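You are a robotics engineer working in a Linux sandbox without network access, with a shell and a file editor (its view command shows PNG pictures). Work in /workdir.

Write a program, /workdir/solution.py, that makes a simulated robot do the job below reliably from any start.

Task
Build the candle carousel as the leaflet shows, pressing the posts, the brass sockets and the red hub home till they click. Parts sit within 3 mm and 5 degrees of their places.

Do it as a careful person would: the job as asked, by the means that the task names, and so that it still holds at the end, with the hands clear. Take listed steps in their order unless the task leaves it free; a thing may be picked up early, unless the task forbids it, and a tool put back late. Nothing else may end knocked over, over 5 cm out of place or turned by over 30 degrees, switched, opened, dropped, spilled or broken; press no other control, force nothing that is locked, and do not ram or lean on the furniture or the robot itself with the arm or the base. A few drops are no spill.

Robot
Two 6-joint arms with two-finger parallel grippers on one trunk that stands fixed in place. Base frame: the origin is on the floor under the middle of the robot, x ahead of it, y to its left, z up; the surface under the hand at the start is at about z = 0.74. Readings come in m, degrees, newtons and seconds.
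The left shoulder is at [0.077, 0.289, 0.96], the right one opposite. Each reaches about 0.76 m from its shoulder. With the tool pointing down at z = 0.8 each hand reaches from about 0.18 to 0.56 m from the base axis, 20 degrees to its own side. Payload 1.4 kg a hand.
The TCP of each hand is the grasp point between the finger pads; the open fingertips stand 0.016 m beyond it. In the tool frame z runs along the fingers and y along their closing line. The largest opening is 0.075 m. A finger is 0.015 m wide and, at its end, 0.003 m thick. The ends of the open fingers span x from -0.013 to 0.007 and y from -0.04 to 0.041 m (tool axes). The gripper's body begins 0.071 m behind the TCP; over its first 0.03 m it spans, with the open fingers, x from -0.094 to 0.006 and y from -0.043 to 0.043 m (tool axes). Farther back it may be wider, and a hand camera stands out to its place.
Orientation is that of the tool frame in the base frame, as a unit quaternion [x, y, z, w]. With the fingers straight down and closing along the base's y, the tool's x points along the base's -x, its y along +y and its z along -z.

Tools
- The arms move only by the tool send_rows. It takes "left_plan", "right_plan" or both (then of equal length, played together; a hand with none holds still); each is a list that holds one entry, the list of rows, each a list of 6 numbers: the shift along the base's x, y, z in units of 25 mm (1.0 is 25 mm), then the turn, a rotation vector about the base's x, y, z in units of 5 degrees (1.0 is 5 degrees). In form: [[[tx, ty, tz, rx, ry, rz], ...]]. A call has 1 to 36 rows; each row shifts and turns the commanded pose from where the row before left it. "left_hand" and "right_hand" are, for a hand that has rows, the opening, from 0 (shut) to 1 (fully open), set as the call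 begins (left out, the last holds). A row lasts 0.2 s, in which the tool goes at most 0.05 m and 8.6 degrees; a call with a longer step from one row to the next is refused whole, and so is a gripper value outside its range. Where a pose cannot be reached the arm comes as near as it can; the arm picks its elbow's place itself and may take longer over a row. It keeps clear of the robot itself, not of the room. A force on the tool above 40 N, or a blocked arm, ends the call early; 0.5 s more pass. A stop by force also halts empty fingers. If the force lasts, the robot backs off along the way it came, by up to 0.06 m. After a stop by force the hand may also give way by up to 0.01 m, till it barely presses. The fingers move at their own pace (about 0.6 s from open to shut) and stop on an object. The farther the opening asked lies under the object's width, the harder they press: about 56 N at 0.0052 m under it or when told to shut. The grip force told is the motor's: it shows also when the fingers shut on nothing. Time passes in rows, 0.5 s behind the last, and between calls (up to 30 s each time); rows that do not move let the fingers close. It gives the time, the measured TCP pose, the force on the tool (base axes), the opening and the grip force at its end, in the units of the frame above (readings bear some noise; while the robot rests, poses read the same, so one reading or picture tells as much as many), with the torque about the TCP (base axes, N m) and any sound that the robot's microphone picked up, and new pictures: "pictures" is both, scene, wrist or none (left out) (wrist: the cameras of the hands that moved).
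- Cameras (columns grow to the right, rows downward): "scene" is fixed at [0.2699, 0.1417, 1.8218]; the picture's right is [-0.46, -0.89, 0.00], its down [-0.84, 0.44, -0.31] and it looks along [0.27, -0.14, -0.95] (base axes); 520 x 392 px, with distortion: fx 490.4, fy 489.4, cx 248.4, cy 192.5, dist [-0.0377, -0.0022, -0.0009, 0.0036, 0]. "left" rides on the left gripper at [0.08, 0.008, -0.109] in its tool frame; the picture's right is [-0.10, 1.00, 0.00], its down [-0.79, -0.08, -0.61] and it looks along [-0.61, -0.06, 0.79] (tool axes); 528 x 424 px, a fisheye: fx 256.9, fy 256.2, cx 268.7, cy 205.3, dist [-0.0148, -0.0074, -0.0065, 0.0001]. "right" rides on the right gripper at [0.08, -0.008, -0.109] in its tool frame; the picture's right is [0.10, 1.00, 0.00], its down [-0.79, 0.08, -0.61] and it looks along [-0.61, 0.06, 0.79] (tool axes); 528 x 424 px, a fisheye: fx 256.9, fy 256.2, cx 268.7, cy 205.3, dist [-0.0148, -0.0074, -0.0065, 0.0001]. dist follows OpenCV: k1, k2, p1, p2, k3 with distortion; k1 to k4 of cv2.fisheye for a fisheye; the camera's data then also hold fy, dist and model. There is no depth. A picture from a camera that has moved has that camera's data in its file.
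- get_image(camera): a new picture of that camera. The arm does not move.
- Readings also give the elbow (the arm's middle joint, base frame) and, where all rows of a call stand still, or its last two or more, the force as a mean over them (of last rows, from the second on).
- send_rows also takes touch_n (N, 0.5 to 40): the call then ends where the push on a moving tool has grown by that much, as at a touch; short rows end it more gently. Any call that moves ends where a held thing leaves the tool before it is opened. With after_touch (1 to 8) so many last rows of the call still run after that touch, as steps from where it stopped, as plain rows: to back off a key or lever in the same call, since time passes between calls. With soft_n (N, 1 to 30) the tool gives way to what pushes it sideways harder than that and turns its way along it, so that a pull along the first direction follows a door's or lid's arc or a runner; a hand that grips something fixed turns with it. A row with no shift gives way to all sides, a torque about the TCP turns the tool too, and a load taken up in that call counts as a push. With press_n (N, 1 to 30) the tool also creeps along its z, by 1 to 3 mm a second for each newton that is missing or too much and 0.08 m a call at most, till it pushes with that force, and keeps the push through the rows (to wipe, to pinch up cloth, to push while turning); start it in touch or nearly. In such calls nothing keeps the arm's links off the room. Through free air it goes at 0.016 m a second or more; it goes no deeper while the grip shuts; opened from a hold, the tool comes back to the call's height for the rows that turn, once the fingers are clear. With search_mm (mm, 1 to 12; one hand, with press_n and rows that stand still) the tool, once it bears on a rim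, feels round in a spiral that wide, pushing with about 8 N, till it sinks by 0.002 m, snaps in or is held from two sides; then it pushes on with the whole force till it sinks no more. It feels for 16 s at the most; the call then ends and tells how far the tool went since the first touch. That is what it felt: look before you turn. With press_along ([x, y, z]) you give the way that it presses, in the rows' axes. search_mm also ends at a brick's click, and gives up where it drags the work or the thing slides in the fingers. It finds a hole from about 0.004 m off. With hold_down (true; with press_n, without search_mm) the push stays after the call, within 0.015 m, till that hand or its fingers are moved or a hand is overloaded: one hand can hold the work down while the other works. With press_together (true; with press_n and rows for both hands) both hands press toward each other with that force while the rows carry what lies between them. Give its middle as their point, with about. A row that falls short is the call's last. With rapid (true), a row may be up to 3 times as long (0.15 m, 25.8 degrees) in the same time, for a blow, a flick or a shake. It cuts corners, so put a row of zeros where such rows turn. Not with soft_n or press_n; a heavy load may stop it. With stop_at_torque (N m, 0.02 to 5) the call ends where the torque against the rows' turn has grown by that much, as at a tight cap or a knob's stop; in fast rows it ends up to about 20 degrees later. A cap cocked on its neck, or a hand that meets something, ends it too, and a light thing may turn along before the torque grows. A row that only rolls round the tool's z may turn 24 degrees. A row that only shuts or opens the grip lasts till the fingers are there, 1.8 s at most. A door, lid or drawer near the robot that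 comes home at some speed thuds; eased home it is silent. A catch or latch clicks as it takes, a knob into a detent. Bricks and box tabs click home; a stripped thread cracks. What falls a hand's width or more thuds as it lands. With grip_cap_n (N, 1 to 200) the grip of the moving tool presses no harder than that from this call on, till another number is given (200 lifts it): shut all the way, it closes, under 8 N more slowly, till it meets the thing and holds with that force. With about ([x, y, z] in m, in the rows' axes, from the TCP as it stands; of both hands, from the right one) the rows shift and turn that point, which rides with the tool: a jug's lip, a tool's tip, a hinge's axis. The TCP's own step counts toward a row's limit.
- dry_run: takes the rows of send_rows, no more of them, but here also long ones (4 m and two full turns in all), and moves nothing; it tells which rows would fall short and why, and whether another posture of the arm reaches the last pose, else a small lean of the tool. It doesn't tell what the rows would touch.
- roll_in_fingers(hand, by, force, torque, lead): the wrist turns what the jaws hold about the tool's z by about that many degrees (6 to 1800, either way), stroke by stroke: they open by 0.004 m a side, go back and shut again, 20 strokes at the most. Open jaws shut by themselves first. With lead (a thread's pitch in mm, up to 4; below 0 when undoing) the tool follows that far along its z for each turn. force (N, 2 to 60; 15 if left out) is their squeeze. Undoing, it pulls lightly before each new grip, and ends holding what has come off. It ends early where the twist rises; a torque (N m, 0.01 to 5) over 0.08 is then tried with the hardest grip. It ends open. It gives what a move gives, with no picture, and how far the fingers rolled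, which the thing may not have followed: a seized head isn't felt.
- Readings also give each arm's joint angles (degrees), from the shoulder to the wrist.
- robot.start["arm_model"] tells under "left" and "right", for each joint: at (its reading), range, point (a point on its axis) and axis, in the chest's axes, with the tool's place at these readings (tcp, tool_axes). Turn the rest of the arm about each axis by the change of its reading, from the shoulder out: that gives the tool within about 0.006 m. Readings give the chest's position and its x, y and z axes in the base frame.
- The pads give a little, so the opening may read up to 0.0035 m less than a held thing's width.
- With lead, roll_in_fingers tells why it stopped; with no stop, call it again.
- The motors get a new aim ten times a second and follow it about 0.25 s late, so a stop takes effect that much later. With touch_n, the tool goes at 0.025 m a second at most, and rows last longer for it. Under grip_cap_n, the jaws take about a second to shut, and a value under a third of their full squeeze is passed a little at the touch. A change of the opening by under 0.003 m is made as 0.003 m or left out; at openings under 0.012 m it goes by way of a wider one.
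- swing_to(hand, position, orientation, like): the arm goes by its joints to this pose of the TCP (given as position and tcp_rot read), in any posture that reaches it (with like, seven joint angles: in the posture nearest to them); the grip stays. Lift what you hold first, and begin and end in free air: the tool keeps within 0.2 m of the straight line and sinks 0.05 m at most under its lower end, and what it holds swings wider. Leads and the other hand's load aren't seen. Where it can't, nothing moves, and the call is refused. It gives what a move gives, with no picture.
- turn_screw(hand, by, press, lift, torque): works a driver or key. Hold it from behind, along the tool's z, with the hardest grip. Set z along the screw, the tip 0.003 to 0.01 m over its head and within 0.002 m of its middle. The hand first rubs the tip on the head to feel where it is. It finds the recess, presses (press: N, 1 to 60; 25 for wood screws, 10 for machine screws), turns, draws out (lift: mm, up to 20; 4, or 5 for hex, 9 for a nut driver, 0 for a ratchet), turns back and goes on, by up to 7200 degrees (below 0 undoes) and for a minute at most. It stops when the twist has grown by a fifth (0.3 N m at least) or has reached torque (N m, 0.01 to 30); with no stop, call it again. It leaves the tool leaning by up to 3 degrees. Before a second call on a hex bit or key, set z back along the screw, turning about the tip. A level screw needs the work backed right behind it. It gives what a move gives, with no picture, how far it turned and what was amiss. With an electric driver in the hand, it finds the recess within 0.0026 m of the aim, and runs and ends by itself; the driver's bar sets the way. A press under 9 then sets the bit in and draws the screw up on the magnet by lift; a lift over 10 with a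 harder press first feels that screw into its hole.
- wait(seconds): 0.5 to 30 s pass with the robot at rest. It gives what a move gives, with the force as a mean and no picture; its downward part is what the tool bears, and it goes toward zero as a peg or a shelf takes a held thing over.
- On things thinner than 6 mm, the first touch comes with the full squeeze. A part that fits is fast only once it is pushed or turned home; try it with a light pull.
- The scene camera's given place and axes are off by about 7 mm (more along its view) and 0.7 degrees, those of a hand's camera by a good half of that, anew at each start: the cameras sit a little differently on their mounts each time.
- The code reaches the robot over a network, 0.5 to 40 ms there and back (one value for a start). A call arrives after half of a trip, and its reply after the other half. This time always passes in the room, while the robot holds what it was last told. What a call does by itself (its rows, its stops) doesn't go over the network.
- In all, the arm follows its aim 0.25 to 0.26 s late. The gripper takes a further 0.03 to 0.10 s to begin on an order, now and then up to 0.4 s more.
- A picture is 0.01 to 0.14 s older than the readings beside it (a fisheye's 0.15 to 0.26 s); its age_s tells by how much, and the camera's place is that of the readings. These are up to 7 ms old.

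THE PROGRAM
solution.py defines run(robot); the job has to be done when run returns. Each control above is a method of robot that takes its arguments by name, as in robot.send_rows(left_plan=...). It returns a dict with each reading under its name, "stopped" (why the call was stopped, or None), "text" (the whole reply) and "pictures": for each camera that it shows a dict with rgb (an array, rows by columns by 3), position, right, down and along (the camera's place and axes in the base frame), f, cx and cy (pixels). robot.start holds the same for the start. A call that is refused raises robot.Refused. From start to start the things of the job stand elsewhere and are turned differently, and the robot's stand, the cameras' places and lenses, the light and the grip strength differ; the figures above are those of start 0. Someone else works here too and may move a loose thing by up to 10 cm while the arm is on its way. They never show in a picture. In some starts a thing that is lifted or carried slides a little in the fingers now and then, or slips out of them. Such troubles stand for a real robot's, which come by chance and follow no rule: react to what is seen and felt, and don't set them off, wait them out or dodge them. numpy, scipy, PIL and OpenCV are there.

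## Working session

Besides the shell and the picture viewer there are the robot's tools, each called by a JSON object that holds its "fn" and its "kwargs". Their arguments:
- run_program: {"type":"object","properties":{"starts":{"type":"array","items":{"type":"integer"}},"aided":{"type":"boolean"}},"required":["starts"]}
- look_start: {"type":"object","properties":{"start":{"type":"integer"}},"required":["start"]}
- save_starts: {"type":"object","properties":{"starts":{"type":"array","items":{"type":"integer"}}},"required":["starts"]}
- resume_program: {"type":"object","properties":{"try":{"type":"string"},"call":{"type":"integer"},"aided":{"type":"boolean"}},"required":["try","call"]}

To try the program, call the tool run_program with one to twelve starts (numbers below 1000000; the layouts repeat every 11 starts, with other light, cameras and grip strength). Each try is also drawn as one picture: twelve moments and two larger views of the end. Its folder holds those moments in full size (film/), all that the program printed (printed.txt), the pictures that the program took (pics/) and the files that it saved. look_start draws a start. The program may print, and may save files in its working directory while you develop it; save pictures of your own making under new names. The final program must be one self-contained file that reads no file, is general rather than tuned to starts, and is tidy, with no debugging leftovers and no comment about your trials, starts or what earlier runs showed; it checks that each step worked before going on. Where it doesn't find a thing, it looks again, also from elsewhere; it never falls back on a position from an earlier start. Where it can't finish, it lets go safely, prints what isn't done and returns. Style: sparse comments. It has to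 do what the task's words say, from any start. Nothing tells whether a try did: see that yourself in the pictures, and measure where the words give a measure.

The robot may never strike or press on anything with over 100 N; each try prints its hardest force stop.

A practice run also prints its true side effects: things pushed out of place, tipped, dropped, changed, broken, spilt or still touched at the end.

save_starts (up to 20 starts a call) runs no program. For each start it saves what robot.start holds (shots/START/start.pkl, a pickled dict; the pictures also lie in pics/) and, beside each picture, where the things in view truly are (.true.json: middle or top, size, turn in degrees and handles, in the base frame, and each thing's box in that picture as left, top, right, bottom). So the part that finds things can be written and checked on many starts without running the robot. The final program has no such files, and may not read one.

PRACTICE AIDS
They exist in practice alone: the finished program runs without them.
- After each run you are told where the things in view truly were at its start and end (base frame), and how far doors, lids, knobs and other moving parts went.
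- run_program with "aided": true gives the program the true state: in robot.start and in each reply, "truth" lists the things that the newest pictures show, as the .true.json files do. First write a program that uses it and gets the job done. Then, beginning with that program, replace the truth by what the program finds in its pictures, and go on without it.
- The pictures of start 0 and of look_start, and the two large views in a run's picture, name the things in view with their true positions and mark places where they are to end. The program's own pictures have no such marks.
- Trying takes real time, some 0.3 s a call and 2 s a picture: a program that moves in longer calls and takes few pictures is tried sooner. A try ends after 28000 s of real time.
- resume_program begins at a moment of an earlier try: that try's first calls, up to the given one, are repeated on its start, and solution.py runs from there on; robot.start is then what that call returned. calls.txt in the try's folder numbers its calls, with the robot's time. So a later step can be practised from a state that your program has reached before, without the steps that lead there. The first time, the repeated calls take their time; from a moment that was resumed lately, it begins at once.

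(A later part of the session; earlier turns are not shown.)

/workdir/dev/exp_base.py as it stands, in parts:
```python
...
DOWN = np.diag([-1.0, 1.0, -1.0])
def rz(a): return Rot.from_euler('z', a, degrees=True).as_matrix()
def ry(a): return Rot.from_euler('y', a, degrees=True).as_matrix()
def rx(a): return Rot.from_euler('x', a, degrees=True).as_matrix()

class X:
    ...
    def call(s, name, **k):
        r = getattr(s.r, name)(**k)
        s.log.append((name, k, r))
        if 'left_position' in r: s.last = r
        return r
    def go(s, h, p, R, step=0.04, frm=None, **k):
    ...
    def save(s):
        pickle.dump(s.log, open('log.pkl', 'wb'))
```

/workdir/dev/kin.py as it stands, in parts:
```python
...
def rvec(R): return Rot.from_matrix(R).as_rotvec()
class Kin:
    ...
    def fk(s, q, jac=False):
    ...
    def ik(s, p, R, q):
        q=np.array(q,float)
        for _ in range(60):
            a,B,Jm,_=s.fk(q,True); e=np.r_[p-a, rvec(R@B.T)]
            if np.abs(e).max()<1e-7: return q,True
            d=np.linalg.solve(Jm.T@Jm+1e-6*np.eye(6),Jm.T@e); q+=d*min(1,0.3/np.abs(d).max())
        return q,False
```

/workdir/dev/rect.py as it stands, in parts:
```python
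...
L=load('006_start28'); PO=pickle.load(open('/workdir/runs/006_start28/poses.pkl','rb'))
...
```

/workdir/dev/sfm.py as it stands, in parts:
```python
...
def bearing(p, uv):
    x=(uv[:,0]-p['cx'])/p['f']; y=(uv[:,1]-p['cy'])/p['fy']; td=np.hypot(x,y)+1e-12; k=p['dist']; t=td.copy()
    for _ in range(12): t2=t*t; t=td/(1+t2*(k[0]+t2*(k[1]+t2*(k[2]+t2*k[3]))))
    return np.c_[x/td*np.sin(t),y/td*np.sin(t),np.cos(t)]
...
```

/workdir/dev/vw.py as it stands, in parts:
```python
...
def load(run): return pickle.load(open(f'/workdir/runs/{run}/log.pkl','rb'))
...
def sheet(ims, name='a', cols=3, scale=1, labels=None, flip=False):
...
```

View /workdir/view/a.png

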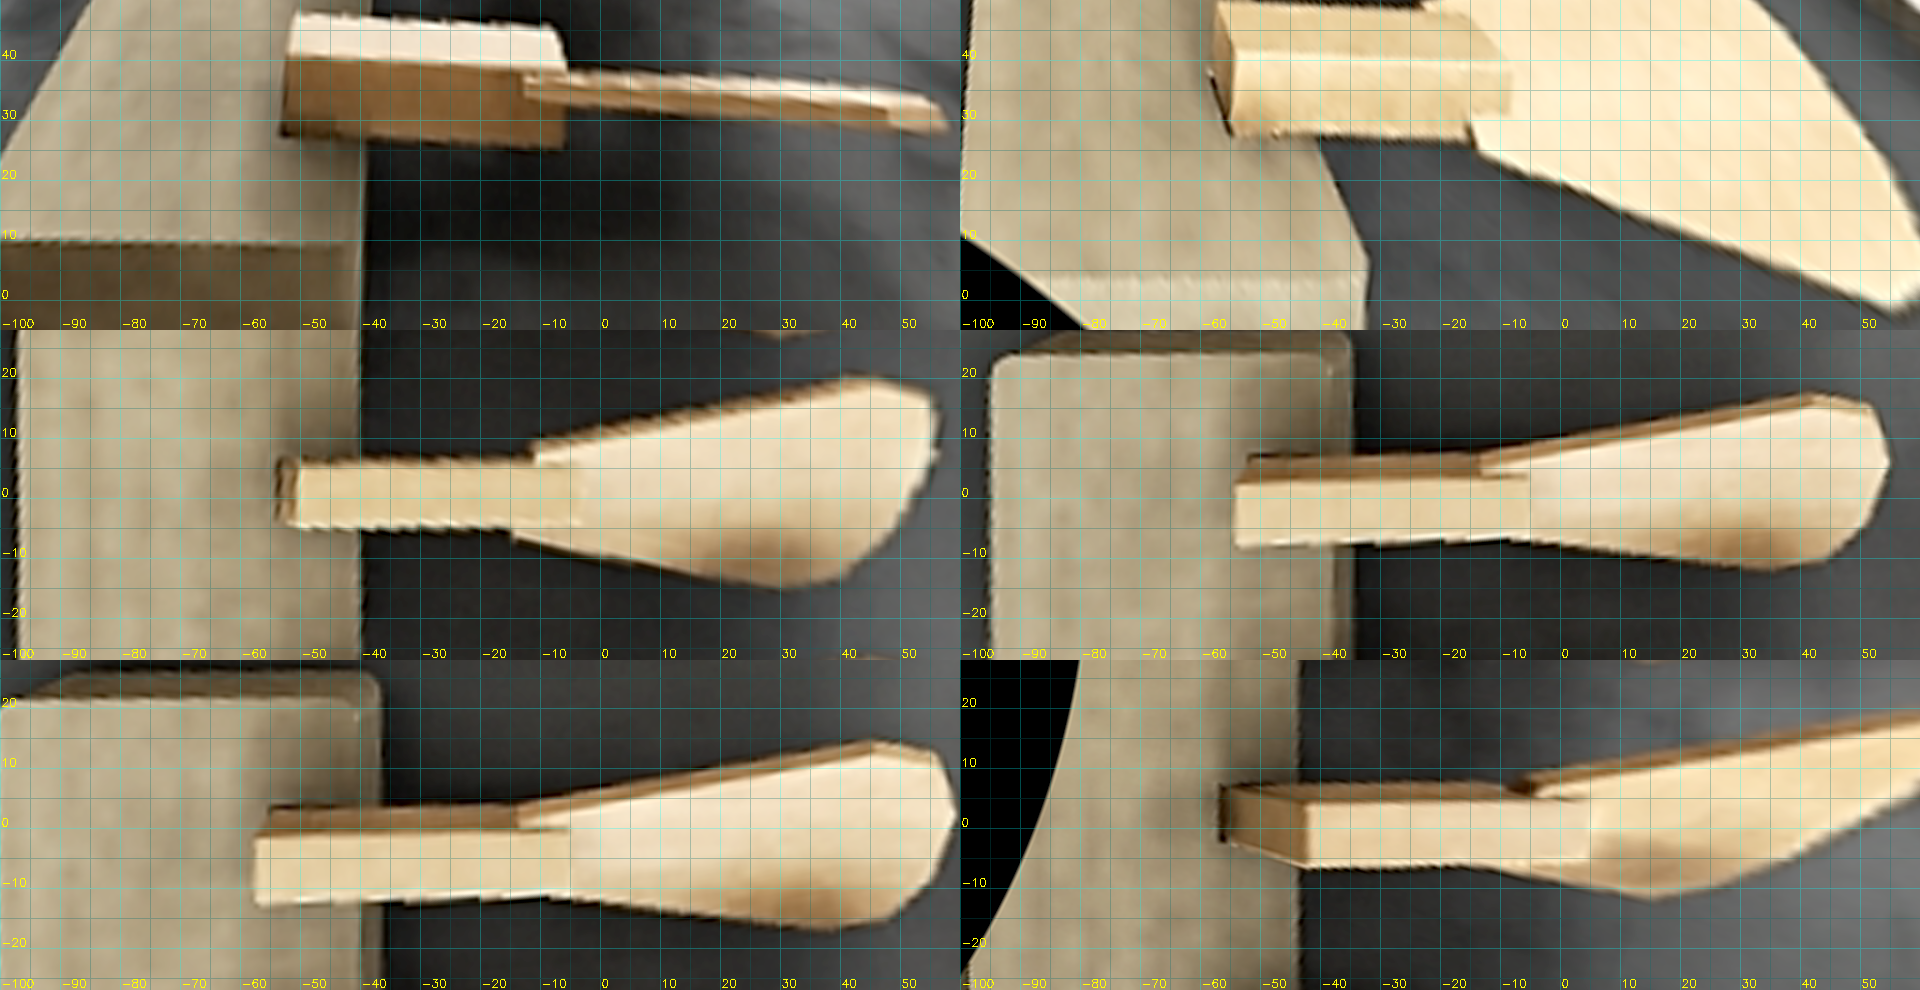

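View /workdir/view/b.png

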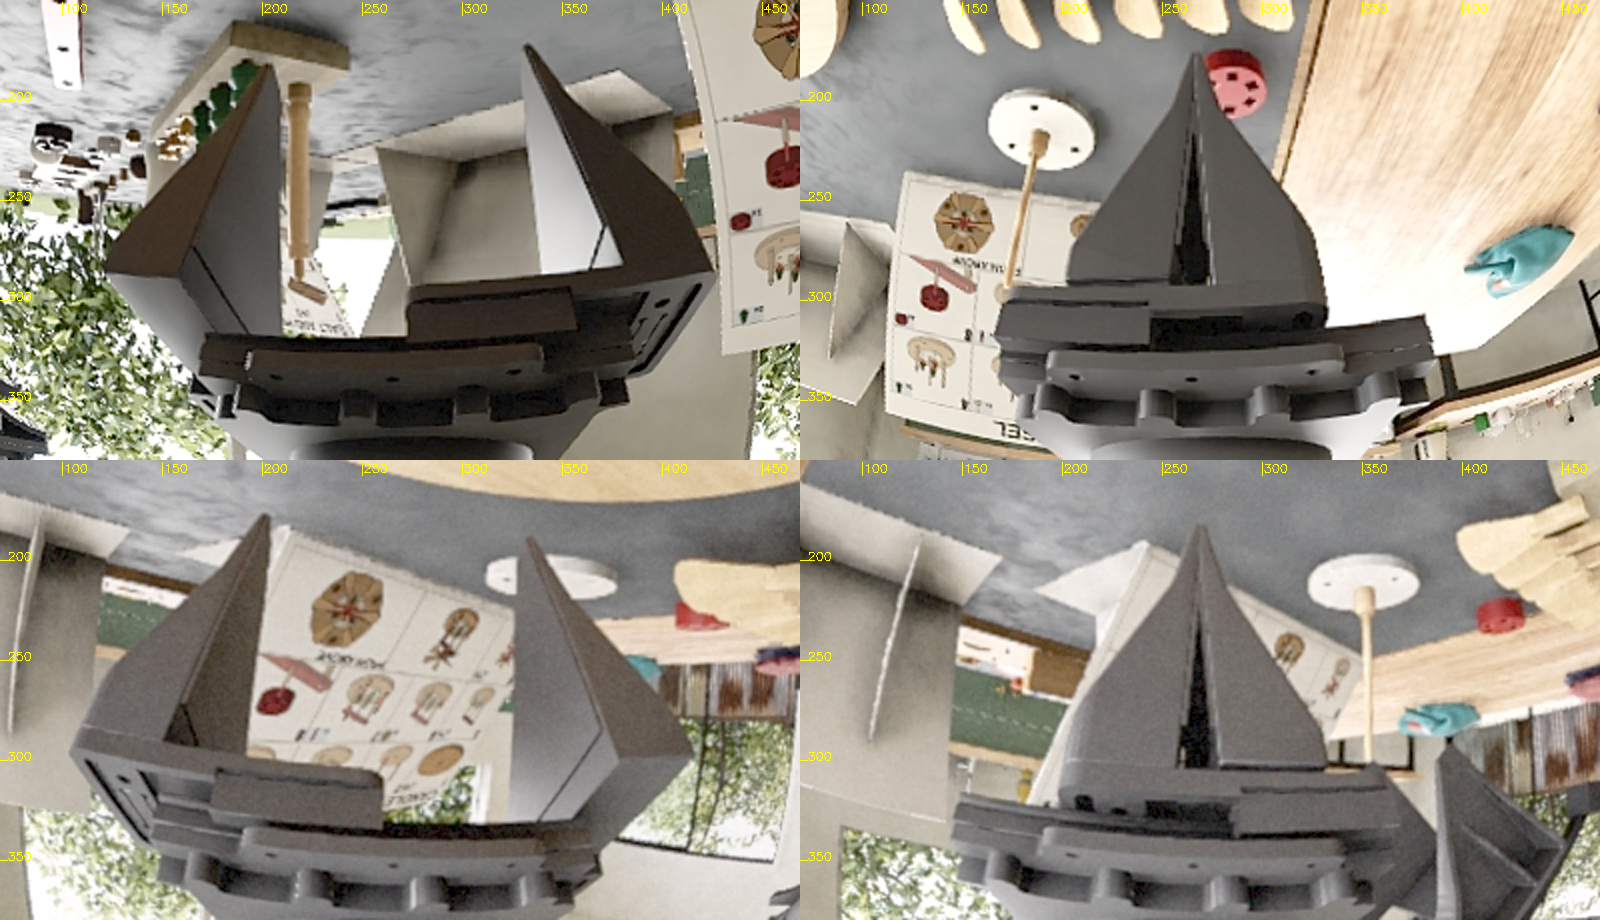

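```bash
cd /workdir/dev
python3 -c "
from rect import *
np.set_printoptions(precision=1,suppress=True,linewidth=170)
p=L[39][2]['pictures']['left']
mR=Rot.from_matrix(np.array([[-96.61,995.32,0],[-786.61,-76.37,-612.72],[-609.85,-59.17,790.3]]).T/1000).as_matrix(); mt=np.array([80+3.1,7.5+2.2,-109-6.2])/1000
def t2(a,b,sg):
    A=np.zeros((3,3));B=np.zeros(3)
    for uv,o in ((a,0.0375),(b,0)):
        d=mR@bearing(p,np.array([uv],float))[0]; M=np.eye(3)-np.outer(d,d); A+=M;B+=M@(mt-[0,sg*o,0])
    return np.linalg.solve(A,B)*1000
for n,a,b,sg in (('A tip',(204,182.5),(266,177),-1),('A outer',(122.5,286),(203,290),-1),('A inner',(159,288.5),(256,292),-1),('B tip',(334,172.5),(269,177),1),('B inner',(381,283),(276,292),1),('B outer',(428,286),(332,302),1),('B shoulder',(412.5,252.5),(322,262),1),('B kink',(351,200),(281,205),1)):
    print(n,t2(a,b,sg))
def onplane(uv,y):
    d=mR@bearing(p,np.array([uv],float))[0]; return (mt+d*(y-mt[1])/d[1])*1000
print([onplane(u,-0.040) for u in ((209,215),(209.5,260),(210,310))],[onplane(u,0.040) for u in ((333,200),(336,240),(340,285))])
g=L[37][2]['pictures']['right']['rgb'][::-1,::-1]; g2=L[36][2]['pictures']['left']['rgb'][::-1,::-1]
s=np.array(Image.open('../shots/6/pics/000_scene.png'))[30:200,280:430]
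f=lambda im:(255*(im/255)**0.55).astype(np.uint8)
sheet([f(cv2.resize(s,None,fx=1.5,fy=1.5,interpolation=cv2.INTER_CUBIC)),f(g[:255,:225]),f(g2[:255,290:515])],scale=2.3)
"
```

```text
A tip [ 5.8  0.6 12.2]
A outer [  6.3 -22.2 -63.8]
A inner [  8.4  -2.  -65.9]
B tip [7.  2.5 9.7]
B inner [  7.8   4.9 -67.1]
B outer [  6.8  23.6 -72.1]
B shoulder [  8.9  22.2 -56.1]
B kink [ 0.9  8.2 -9.4]
[array([-19.9, -40. ,  12.7]), array([-37.4, -40. , -11.5]), array([-53.6, -40. , -39.3])] [array([-11.9,  40. ,   8.2]), array([-30.4,  40. ,  -8. ]), array([-46.7,  40. , -30.4])]
```

View /workdir/view/a.png

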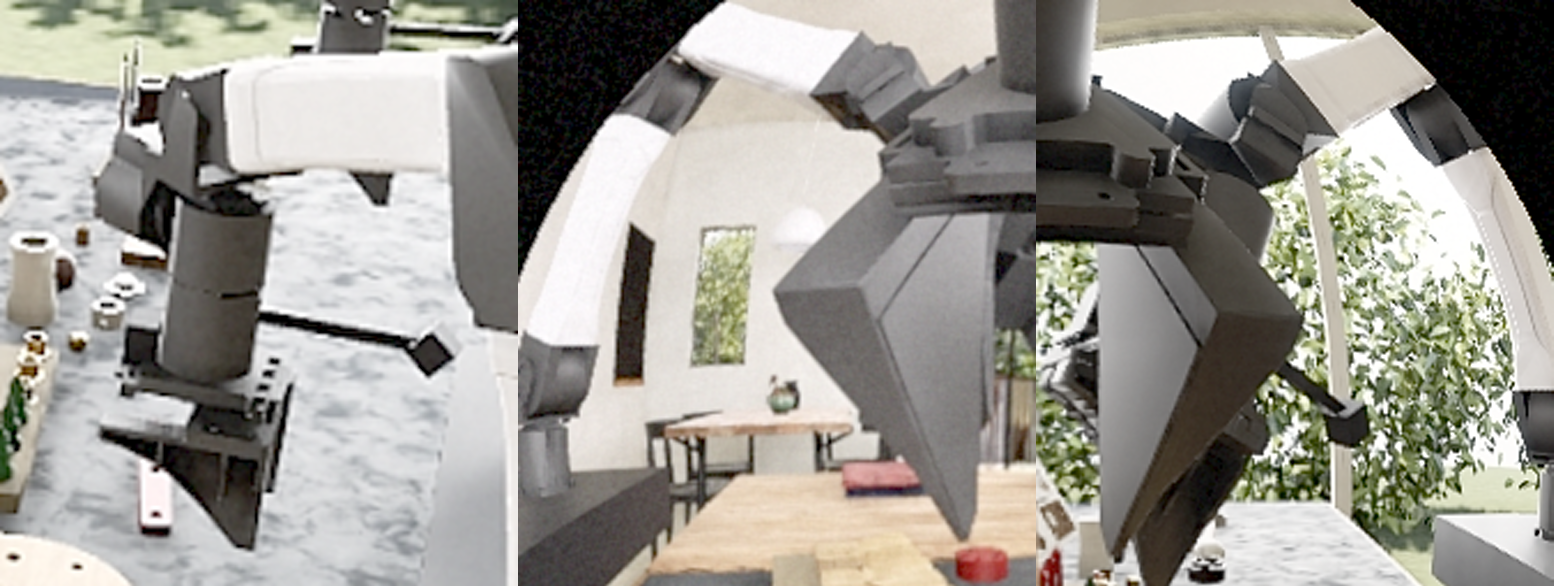

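```bash
cd /workdir; cat > dev/exp4.py <<'EOF'
def tool(p, h, pitch, yaw=0, roll=0):
    az = np.degrees(np.arctan2(p[1] - (0.3 if h == 'left' else -0.3), p[0] - 0.06))
    return rz(az + yaw) @ ry(-pitch) @ rx(roll) @ DOWN
QN = np.radians([0, 30, 80, 50, 90, 0])
D = np.radians([0.25, 1.5, 1.0, 1.35, 0.95, 0.95]); BI = np.radians([0.1, -0.35, 0.05, -0.05, 0.1, 0.15])
def run(robot):
    x = X(robot); rng = np.random.default_rng(1); h = 'right'
    K = Kin(robot.start, h)
    def jm(qs, tag=None, qt=None, **k):
        rows = []; p0, R0 = x.cmd[h]
        for q in qs:
            p, R = K.fk(q)
            rows.append(list((p - p0) / 0.025) + list(np.degrees(rvec(R @ R0.T)) / 5)); p0, R0 = p, R
        x.cmd[h] = (p0, R0)
        r = x.call('send_rows', **{h + '_plan': [rows]}, **k); x.log[-1][1].update(qc=qs[-1], tag=tag, qt=qt)
        return r
    rq = lambda: np.radians(np.array(x.last[h + '_joint angles'])[J])
    p0 = np.array([0.50, -0.17, 0.86]); R = tool(p0, h, 35, 10)
    x.go('left', [0.28, 0.42, 0.98], DOWN)
    x.go(h, p0 + [0, 0, 0.1], R); x.go(h, p0, R, right_hand=0.0)
    q0 = K.ik(p0, R, QN)[0]
    for amp, n in ((2.0, 1), (2.0, 2), (2.0, 4), (2.0, 8), (1.0, 1), (1.0, 3), (0.6, 1), (3.5, 4)):
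        for rep in range(12):
            qt = q0 + np.radians(rng.uniform(-0.4, 0.4, 6)); s = 1 if rep % 2 else -1
            a = np.radians(amp)
            qs = [qt + BI - s * (a + D) * f for f in (0.5, 1, 1)] + [qt + BI + s * D - s * a * (1 - (i + 1) / n) for i in range(n)] + [qt + BI + s * D]
            jm(qs, ('ramp', amp, n, s), qt)
    for n in (8, 16):
        for rep in range(8):
            qt = q0 + np.radians(rng.uniform(-0.6, 0.6, 6))
            qs = [qt + BI] + [qt + BI + (D * 1.0 + np.radians(1.5) * (1 - i / n) - 0.005) * (-1) ** i for i in range(n) for _ in (0,)] + [qt + BI]
            jm(qs, ('dither', n), qt)
    for ex in (0.3, 0.5, 0.7, 0.9, 1.2):
        for rep in range(10):
            q = rq(); s = 1 if (rep // 2) % 2 else -1
            jm([q + BI + s * (D + np.radians(ex)), q + BI], ('pulse', ex, s), q)
    p1 = np.array([0.45, -0.20, 0.80]); R = tool(p1, h, 35, 0); x.go(h, p1, R); x.go(h, p1 - [0, 0, 0.05], R)
    q1 = K.ik(p1 - [0, 0, 0.055], R, QN)[0]; Jm = K.fk(q1, True)[2]; KP = np.array([80, 80, 80, 10, 10, 10])
    for F in (0, 3, 6, 9, 12, 15, 18, 21, 24, 27, 30, 24, 18, 12, 6, 0):
        r = jm([q1 + BI + Jm[:3].T @ [0, 0, -F] / KP] * 4, ('press', F), q1)
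        if r['stopped']: print(r['stopped']); break
    x.save()
EOF
cat dev/exp_base.py dev/kin.py dev/exp4.py > solution.py
```

```text
(no output)
```

{"fn": "run_program", "kwargs": {"starts": [0]}}

```text
start 0: the program crashed; ended at 7 s after 4 calls; force stops 0; side effects: none; picture: runs/007_start0/film.png
truly, at the start (base frame, m): carousel base middle [0.484, -0.053, 0.765], turned -90.0 degrees; turntable middle [0.603, 0.161, 0.825], turned -97.0 degrees; fir tree middle [0.532, -0.232, 0.785], turned 1.0 degrees; small candle middle [0.586, -0.356, 0.782], turned 1.0 degrees; fir tree middle [0.533, -0.282, 0.785], turned 1.0 degrees; small candle middle [0.587, -0.406, 0.782], turned 1.0 degrees; fir tree middle [0.533, -0.332, 0.785], turned 1.0 degrees; small candle middle [0.587, -0.456, 0.782], turned 1.0 degrees; cross bar middle [0.385, -0.33, 0.746], turned -100.0 degrees; vane middle [0.473, 0.332, 0.766], turned -12.0 degrees; vane middle [0.463, 0.288, 0.766], turned -12.0 degrees; vane middle [0.453, 0.244, 0.766], turned -12.0 degrees; vane middle [0.444, 0.2, 0.766], turned -12.0 degrees; vane middle [0.434, 0.156, 0.766], turned -12.0 degrees; vane middle [0.424, 0.112, 0.766], turned -12.0 degrees; turned post middle [0.584, -0.256, 0.828], turned 1.0 degrees
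truly, at the end (base frame, m): carousel base middle [0.484, -0.053, 0.765], turned -90.0 degrees; turntable middle [0.603, 0.161, 0.825], turned -97.0 degrees; fir tree middle [0.532, -0.232, 0.785], turned 1.0 degrees; small candle middle [0.586, -0.356, 0.782], turned 1.0 degrees; fir tree middle [0.533, -0.282, 0.785], turned 1.0 degrees; small candle middle [0.587, -0.406, 0.782], turned 1.0 degrees; fir tree middle [0.533, -0.332, 0.785], turned 1.0 degrees; small candle middle [0.587, -0.456, 0.782], turned 1.0 degrees; cross bar middle [0.385, -0.33, 0.746], turned -100.0 degrees; vane middle [0.473, 0.332, 0.766], turned -12.0 degrees; vane middle [0.463, 0.288, 0.766], turned -12.0 degrees; vane middle [0.453, 0.244, 0.766], turned -12.0 degrees; vane middle [0.444, 0.2, 0.766], turned -12.0 degrees; vane middle [0.434, 0.156, 0.766], turned -12.0 degrees; vane middle [0.424, 0.112, 0.766], turned -12.0 degrees; turned post middle [0.584, -0.256, 0.828], turned 1.0 degrees
Traceback (most recent call last):
  File "solution.py", line 90, in run
    jm(qs, ('ramp', amp, n, s), qt)
    ~~^^^^^^^^^^^^^^^^^^^^^^^^^^^^^
  File "solution.py", line 78, in jm
    r = x.call('send_rows', **{h + '_plan': [rows]}, **k); x.log[-1][1].update(qc=qs[-1], tag=tag, qt=qt)
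  File "solution.py", line 16, in call
    r = getattr(s.r, name)(**k)
Refused: row 4 steps farther than a row can; nothing moved
```

```bash
cd /workdir; cat > dev/an4.py <<'EOF'
import sys,glob; sys.path.insert(0,'dev')
from kin import *
import pickle
np.set_printoptions(precision=2,suppress=True,linewidth=190)
L=pickle.load(open(sorted(glob.glob('runs/*/log.pkl'))[-1],'rb'))
h='right';K=Kin(L[0][2],h); G={}
for nm,k,r in L:
    if k.get('tag'):
        q=np.radians(np.array(r[h+'_joint angles'])[J]); t=k['tag']
        if t[0]=='press':
            p,R,Jm,P=K.fk(q,True); print(t,np.array(r[h+'_position'])*1000,'qc-q',np.degrees(k['qc']-q),'F',r[h+'_mean force'],'tau',Jm.T@np.r_[r[h+'_mean force'],0,0,0])
        else: G.setdefault(t[:-1] if t[0]!='dither' else t,[]).append((t[-1],np.degrees(q-k['qt'])))
for t,v in G.items():
    s=np.array([a for a,b in v]); e=np.array([b for a,b in v])
    if t[0]=='dither': print(t,e.mean(0),e.std(0))
    else: print(t,'over',(e[s>0].mean(0)-e[s<0].mean(0))/2,'mid',e.mean(0),'sd',np.sqrt((e[s>0].var(0)+e[s<0].var(0))/2))
EOF
python3 dev/an4.py
```

```text
(no output)
```

```bash
cd /workdir; ls; ls dev runs; cat dev/kin.py dev/exp_base.py dev/exp4.py dev/an4.py dev/vw.py
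```

```text
dev
pics
runs
shots
solution.py
start0
view
dev:
an1.py
an2.py
an3.py
an4.py
exp2.py
exp3.py
exp4.py
exp_base.py
kin.py
rect.py
sfm.py
vw.py

runs:
002_start6
003_start0
004_start0
004_start13
006_start28
007_start0
import numpy as np
from scipy.spatial.transform import Rotation as Rot
J = [0, 1, 3, 4, 5, 6]
def rot(w):
    t = np.linalg.norm(w)
    if t < 1e-12: return np.eye(3)
    k = np.array([[0,-w[2],w[1]],[w[2],0,-w[0]],[-w[1],w[0],0]])/t
    return np.eye(3)+np.sin(t)*k+(1-np.cos(t))*k@k
def rvec(R): return Rot.from_matrix(R).as_rotvec()
class Kin:
    def __init__(s, start, h):
        m = start['arm_model'][h]; c = np.array(start['chest position'])
        s.at = np.radians(np.array(m['at'])[J]); s.lim = np.radians(np.array(m['range'])[J])
        s.pt = np.array(m['point'])[J] + c; s.ax = np.array(m['axis'])[J]; s.ax /= np.linalg.norm(s.ax,axis=1)[:,None]
        s.p = np.array(m['tcp']) + c; s.R = Rot.from_matrix(np.array(m['tool_axes']).T).as_matrix()
    def fk(s, q, jac=False):
        R = np.eye(3); t = np.zeros(3); A=[];P=[]
        for i in range(6):
            A.append(R@s.ax[i]); P.append(R@s.pt[i]+t)
            Ri = rot(s.ax[i]*(q[i]-s.at[i])); t = t + R@(s.pt[i]-Ri@s.pt[i]); R = R@Ri
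        p = R@s.p+t
        if jac:
            A=np.array(A);P=np.array(P)
            return p, R@s.R, np.vstack([np.cross(A,p-P).T, A.T]), P
        return p, R@s.R
    def ik(s, p, R, q):
        q=np.array(q,float)
        for _ in range(60):
            a,B,Jm,_=s.fk(q,True); e=np.r_[p-a, rvec(R@B.T)]
            if np.abs(e).max()<1e-7: return q,True
            d=np.linalg.solve(Jm.T@Jm+1e-6*np.eye(6),Jm.T@e); q+=d*min(1,0.3/np.abs(d).max())
        return q,False
import numpy as np, pickle, time, os
from scipy.spatial.transform import Rotation as Rot

DOWN = np.diag([-1.0, 1.0, -1.0])
def rz(a): return Rot.from_euler('z', a, degrees=True).as_matrix()
def ry(a): return Rot.from_euler('y', a, degrees=True).as_matrix()
def rx(a): return Rot.from_euler('x', a, degrees=True).as_matrix()

class X:
    def __init__(s, robot):
        s.r = robot; s.last = robot.start; s.log = [('start', {}, robot.start)]
        s.cmd = {h: s.pose(h) for h in ('left', 'right')}
    def pose(s, h):
        return np.array(s.last[h + '_position']), Rot.from_quat(s.last[h + '_tcp_rot']).as_matrix()
    def call(s, name, **k):
        r = getattr(s.r, name)(**k)
        s.log.append((name, k, r))
        if 'left_position' in r: s.last = r
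        return r
    def go(s, h, p, R, step=0.04, frm=None, **k):
        p0, R0 = frm or s.cmd[h]
        d = np.array(p) - p0; w = Rot.from_matrix(R @ R0.T).as_rotvec(degrees=True)
        n = int(max(1, np.ceil(np.linalg.norm(d) / step), np.ceil(np.linalg.norm(w) / 7)))
        rows = [list(d / n / 0.025) + list(w / n / 5)] * n + [[0] * 6] * k.pop('still', 2)
        r = s.call('send_rows', **{h + '_plan': [rows]}, **k)
        s.cmd[h] = (np.array(p), R)
        q, Q = s.pose(h)
        pass
        return r
    def save(s):
        pickle.dump(s.log, open('log.pkl', 'wb'))
def tool(p, h, pitch, yaw=0, roll=0):
    az = np.degrees(np.arctan2(p[1] - (0.3 if h == 'left' else -0.3), p[0] - 0.06))
    return rz(az + yaw) @ ry(-pitch) @ rx(roll) @ DOWN
QN = np.radians([0, 30, 80, 50, 90, 0])
D = np.radians([0.25, 1.5, 1.0, 1.35, 0.95, 0.95]); BI = np.radians([0.1, -0.35, 0.05, -0.05, 0.1, 0.15])
def run(robot):
    x = X(robot); rng = np.random.default_rng(1); h = 'right'
    K = Kin(robot.start, h)
    def jm(qs, tag=None, qt=None, **k):
        rows = []; p0, R0 = x.cmd[h]
        for q in qs:
            p, R = K.fk(q)
            rows.append(list((p - p0) / 0.025) + list(np.degrees(rvec(R @ R0.T)) / 5)); p0, R0 = p, R
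        x.cmd[h] = (p0, R0)
        r = x.call('send_rows', **{h + '_plan': [rows]}, **k); x.log[-1][1].update(qc=qs[-1], tag=tag, qt=qt)
        return r
    rq = lambda: np.radians(np.array(x.last[h + '_joint angles'])[J])
    p0 = np.array([0.50, -0.17, 0.86]); R = tool(p0, h, 35, 10)
    x.go('left', [0.28, 0.42, 0.98], DOWN)
    x.go(h, p0 + [0, 0, 0.1], R); x.go(h, p0, R, right_hand=0.0)
    q0 = K.ik(p0, R, QN)[0]
    for amp, n in ((2.0, 1), (2.0, 2), (2.0, 4), (2.0, 8), (1.0, 1), (1.0, 3), (0.6, 1), (3.5, 4)):
        for rep in range(12):
            qt = q0 + np.radians(rng.uniform(-0.4, 0.4, 6)); s = 1 if rep % 2 else -1
            a = np.radians(amp)
            qs = [qt + BI - s * (a + D) * f for f in (0.5, 1, 1)] + [qt + BI + s * D - s * a * (1 - (i + 1) / n) for i in range(n)] + [qt + BI + s * D]
            jm(qs, ('ramp', amp, n, s), qt)
    for n in (8, 16):
        for rep in range(8):
            qt = q0 + np.radians(rng.uniform(-0.6, 0.6, 6))
            qs = [qt + BI] + [qt + BI + (D * 1.0 + np.radians(1.5) * (1 - i / n) - 0.005) * (-1) ** i for i in range(n) for _ in (0,)] + [qt + BI]
            jm(qs, ('dither', n), qt)
    for ex in (0.3, 0.5, 0.7, 0.9, 1.2):
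        for rep in range(10):
            q = rq(); s = 1 if (rep // 2) % 2 else -1
            jm([q + BI + s * (D + np.radians(ex)), q + BI], ('pulse', ex, s), q)
    p1 = np.array([0.45, -0.20, 0.80]); R = tool(p1, h, 35, 0); x.go(h, p1, R); x.go(h, p1 - [0, 0, 0.05], R)
    q1 = K.ik(p1 - [0, 0, 0.055], R, QN)[0]; Jm = K.fk(q1, True)[2]; KP = np.array([80, 80, 80, 10, 10, 10])
    for F in (0, 3, 6, 9, 12, 15, 18, 21, 24, 27, 30, 24, 18, 12, 6, 0):
        r = jm([q1 + BI + Jm[:3].T @ [0, 0, -F] / KP] * 4, ('press', F), q1)
        if r['stopped']: print(r['stopped']); break
    x.save()
import sys,glob; sys.path.insert(0,'dev')
from kin import *
import pickle
np.set_printoptions(precision=2,suppress=True,linewidth=190)
L=pickle.load(open(sorted(glob.glob('runs/*/log.pkl'))[-1],'rb'))
h='right';K=Kin(L[0][2],h); G={}
for nm,k,r in L:
    if k.get('tag'):
        q=np.radians(np.array(r[h+'_joint angles'])[J]); t=k['tag']
        if t[0]=='press':
            p,R,Jm,P=K.fk(q,True); print(t,np.array(r[h+'_position'])*1000,'qc-q',np.degrees(k['qc']-q),'F',r[h+'_mean force'],'tau',Jm.T@np.r_[r[h+'_mean force'],0,0,0])
        else: G.setdefault(t[:-1] if t[0]!='dither' else t,[]).append((t[-1],np.degrees(q-k['qt'])))
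for t,v in G.items():
    s=np.array([a for a,b in v]); e=np.array([b for a,b in v])
    if t[0]=='dither': print(t,e.mean(0),e.std(0))
    else: print(t,'over',(e[s>0].mean(0)-e[s<0].mean(0))/2,'mid',e.mean(0),'sd',np.sqrt((e[s>0].var(0)+e[s<0].var(0))/2))
import pickle, numpy as np, cv2
from PIL import Image
def load(run): return pickle.load(open(f'/workdir/runs/{run}/log.pkl','rb'))
def pics(L, cam=None):
    return [(i,c,p) for i,(n,k,r) in enumerate(L) for c,p in r.get('pictures',{}).items() if cam in (None,c)]
def sheet(ims, name='a', cols=3, scale=1, labels=None, flip=False):
    ims=[np.ascontiguousarray(i[::-1,::-1] if flip else i) for i in ims]
    ims=[cv2.resize(i,None,fx=scale,fy=scale,interpolation=cv2.INTER_CUBIC if scale>=1 else cv2.INTER_AREA) for i in ims]
    h=max(i.shape[0] for i in ims); w=max(i.shape[1] for i in ims); cols=min(cols,len(ims))
    W=np.zeros((h*((len(ims)+cols-1)//cols),w*cols,3),np.uint8)
    for j,i in enumerate(ims):
        if i.ndim==2: i=np.dstack([i]*3)
        i=np.ascontiguousarray(i.astype(np.uint8))
        if labels is not None: cv2.putText(i,str(labels[j]),(3,14),0,0.5,(255,255,0),1)
        W[h*(j//cols):h*(j//cols)+i.shape[0],w*(j%cols):w*(j%cols)+i.shape[1]]=i
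    Image.fromarray(W).save(f'/workdir/view/{name}.png')
```

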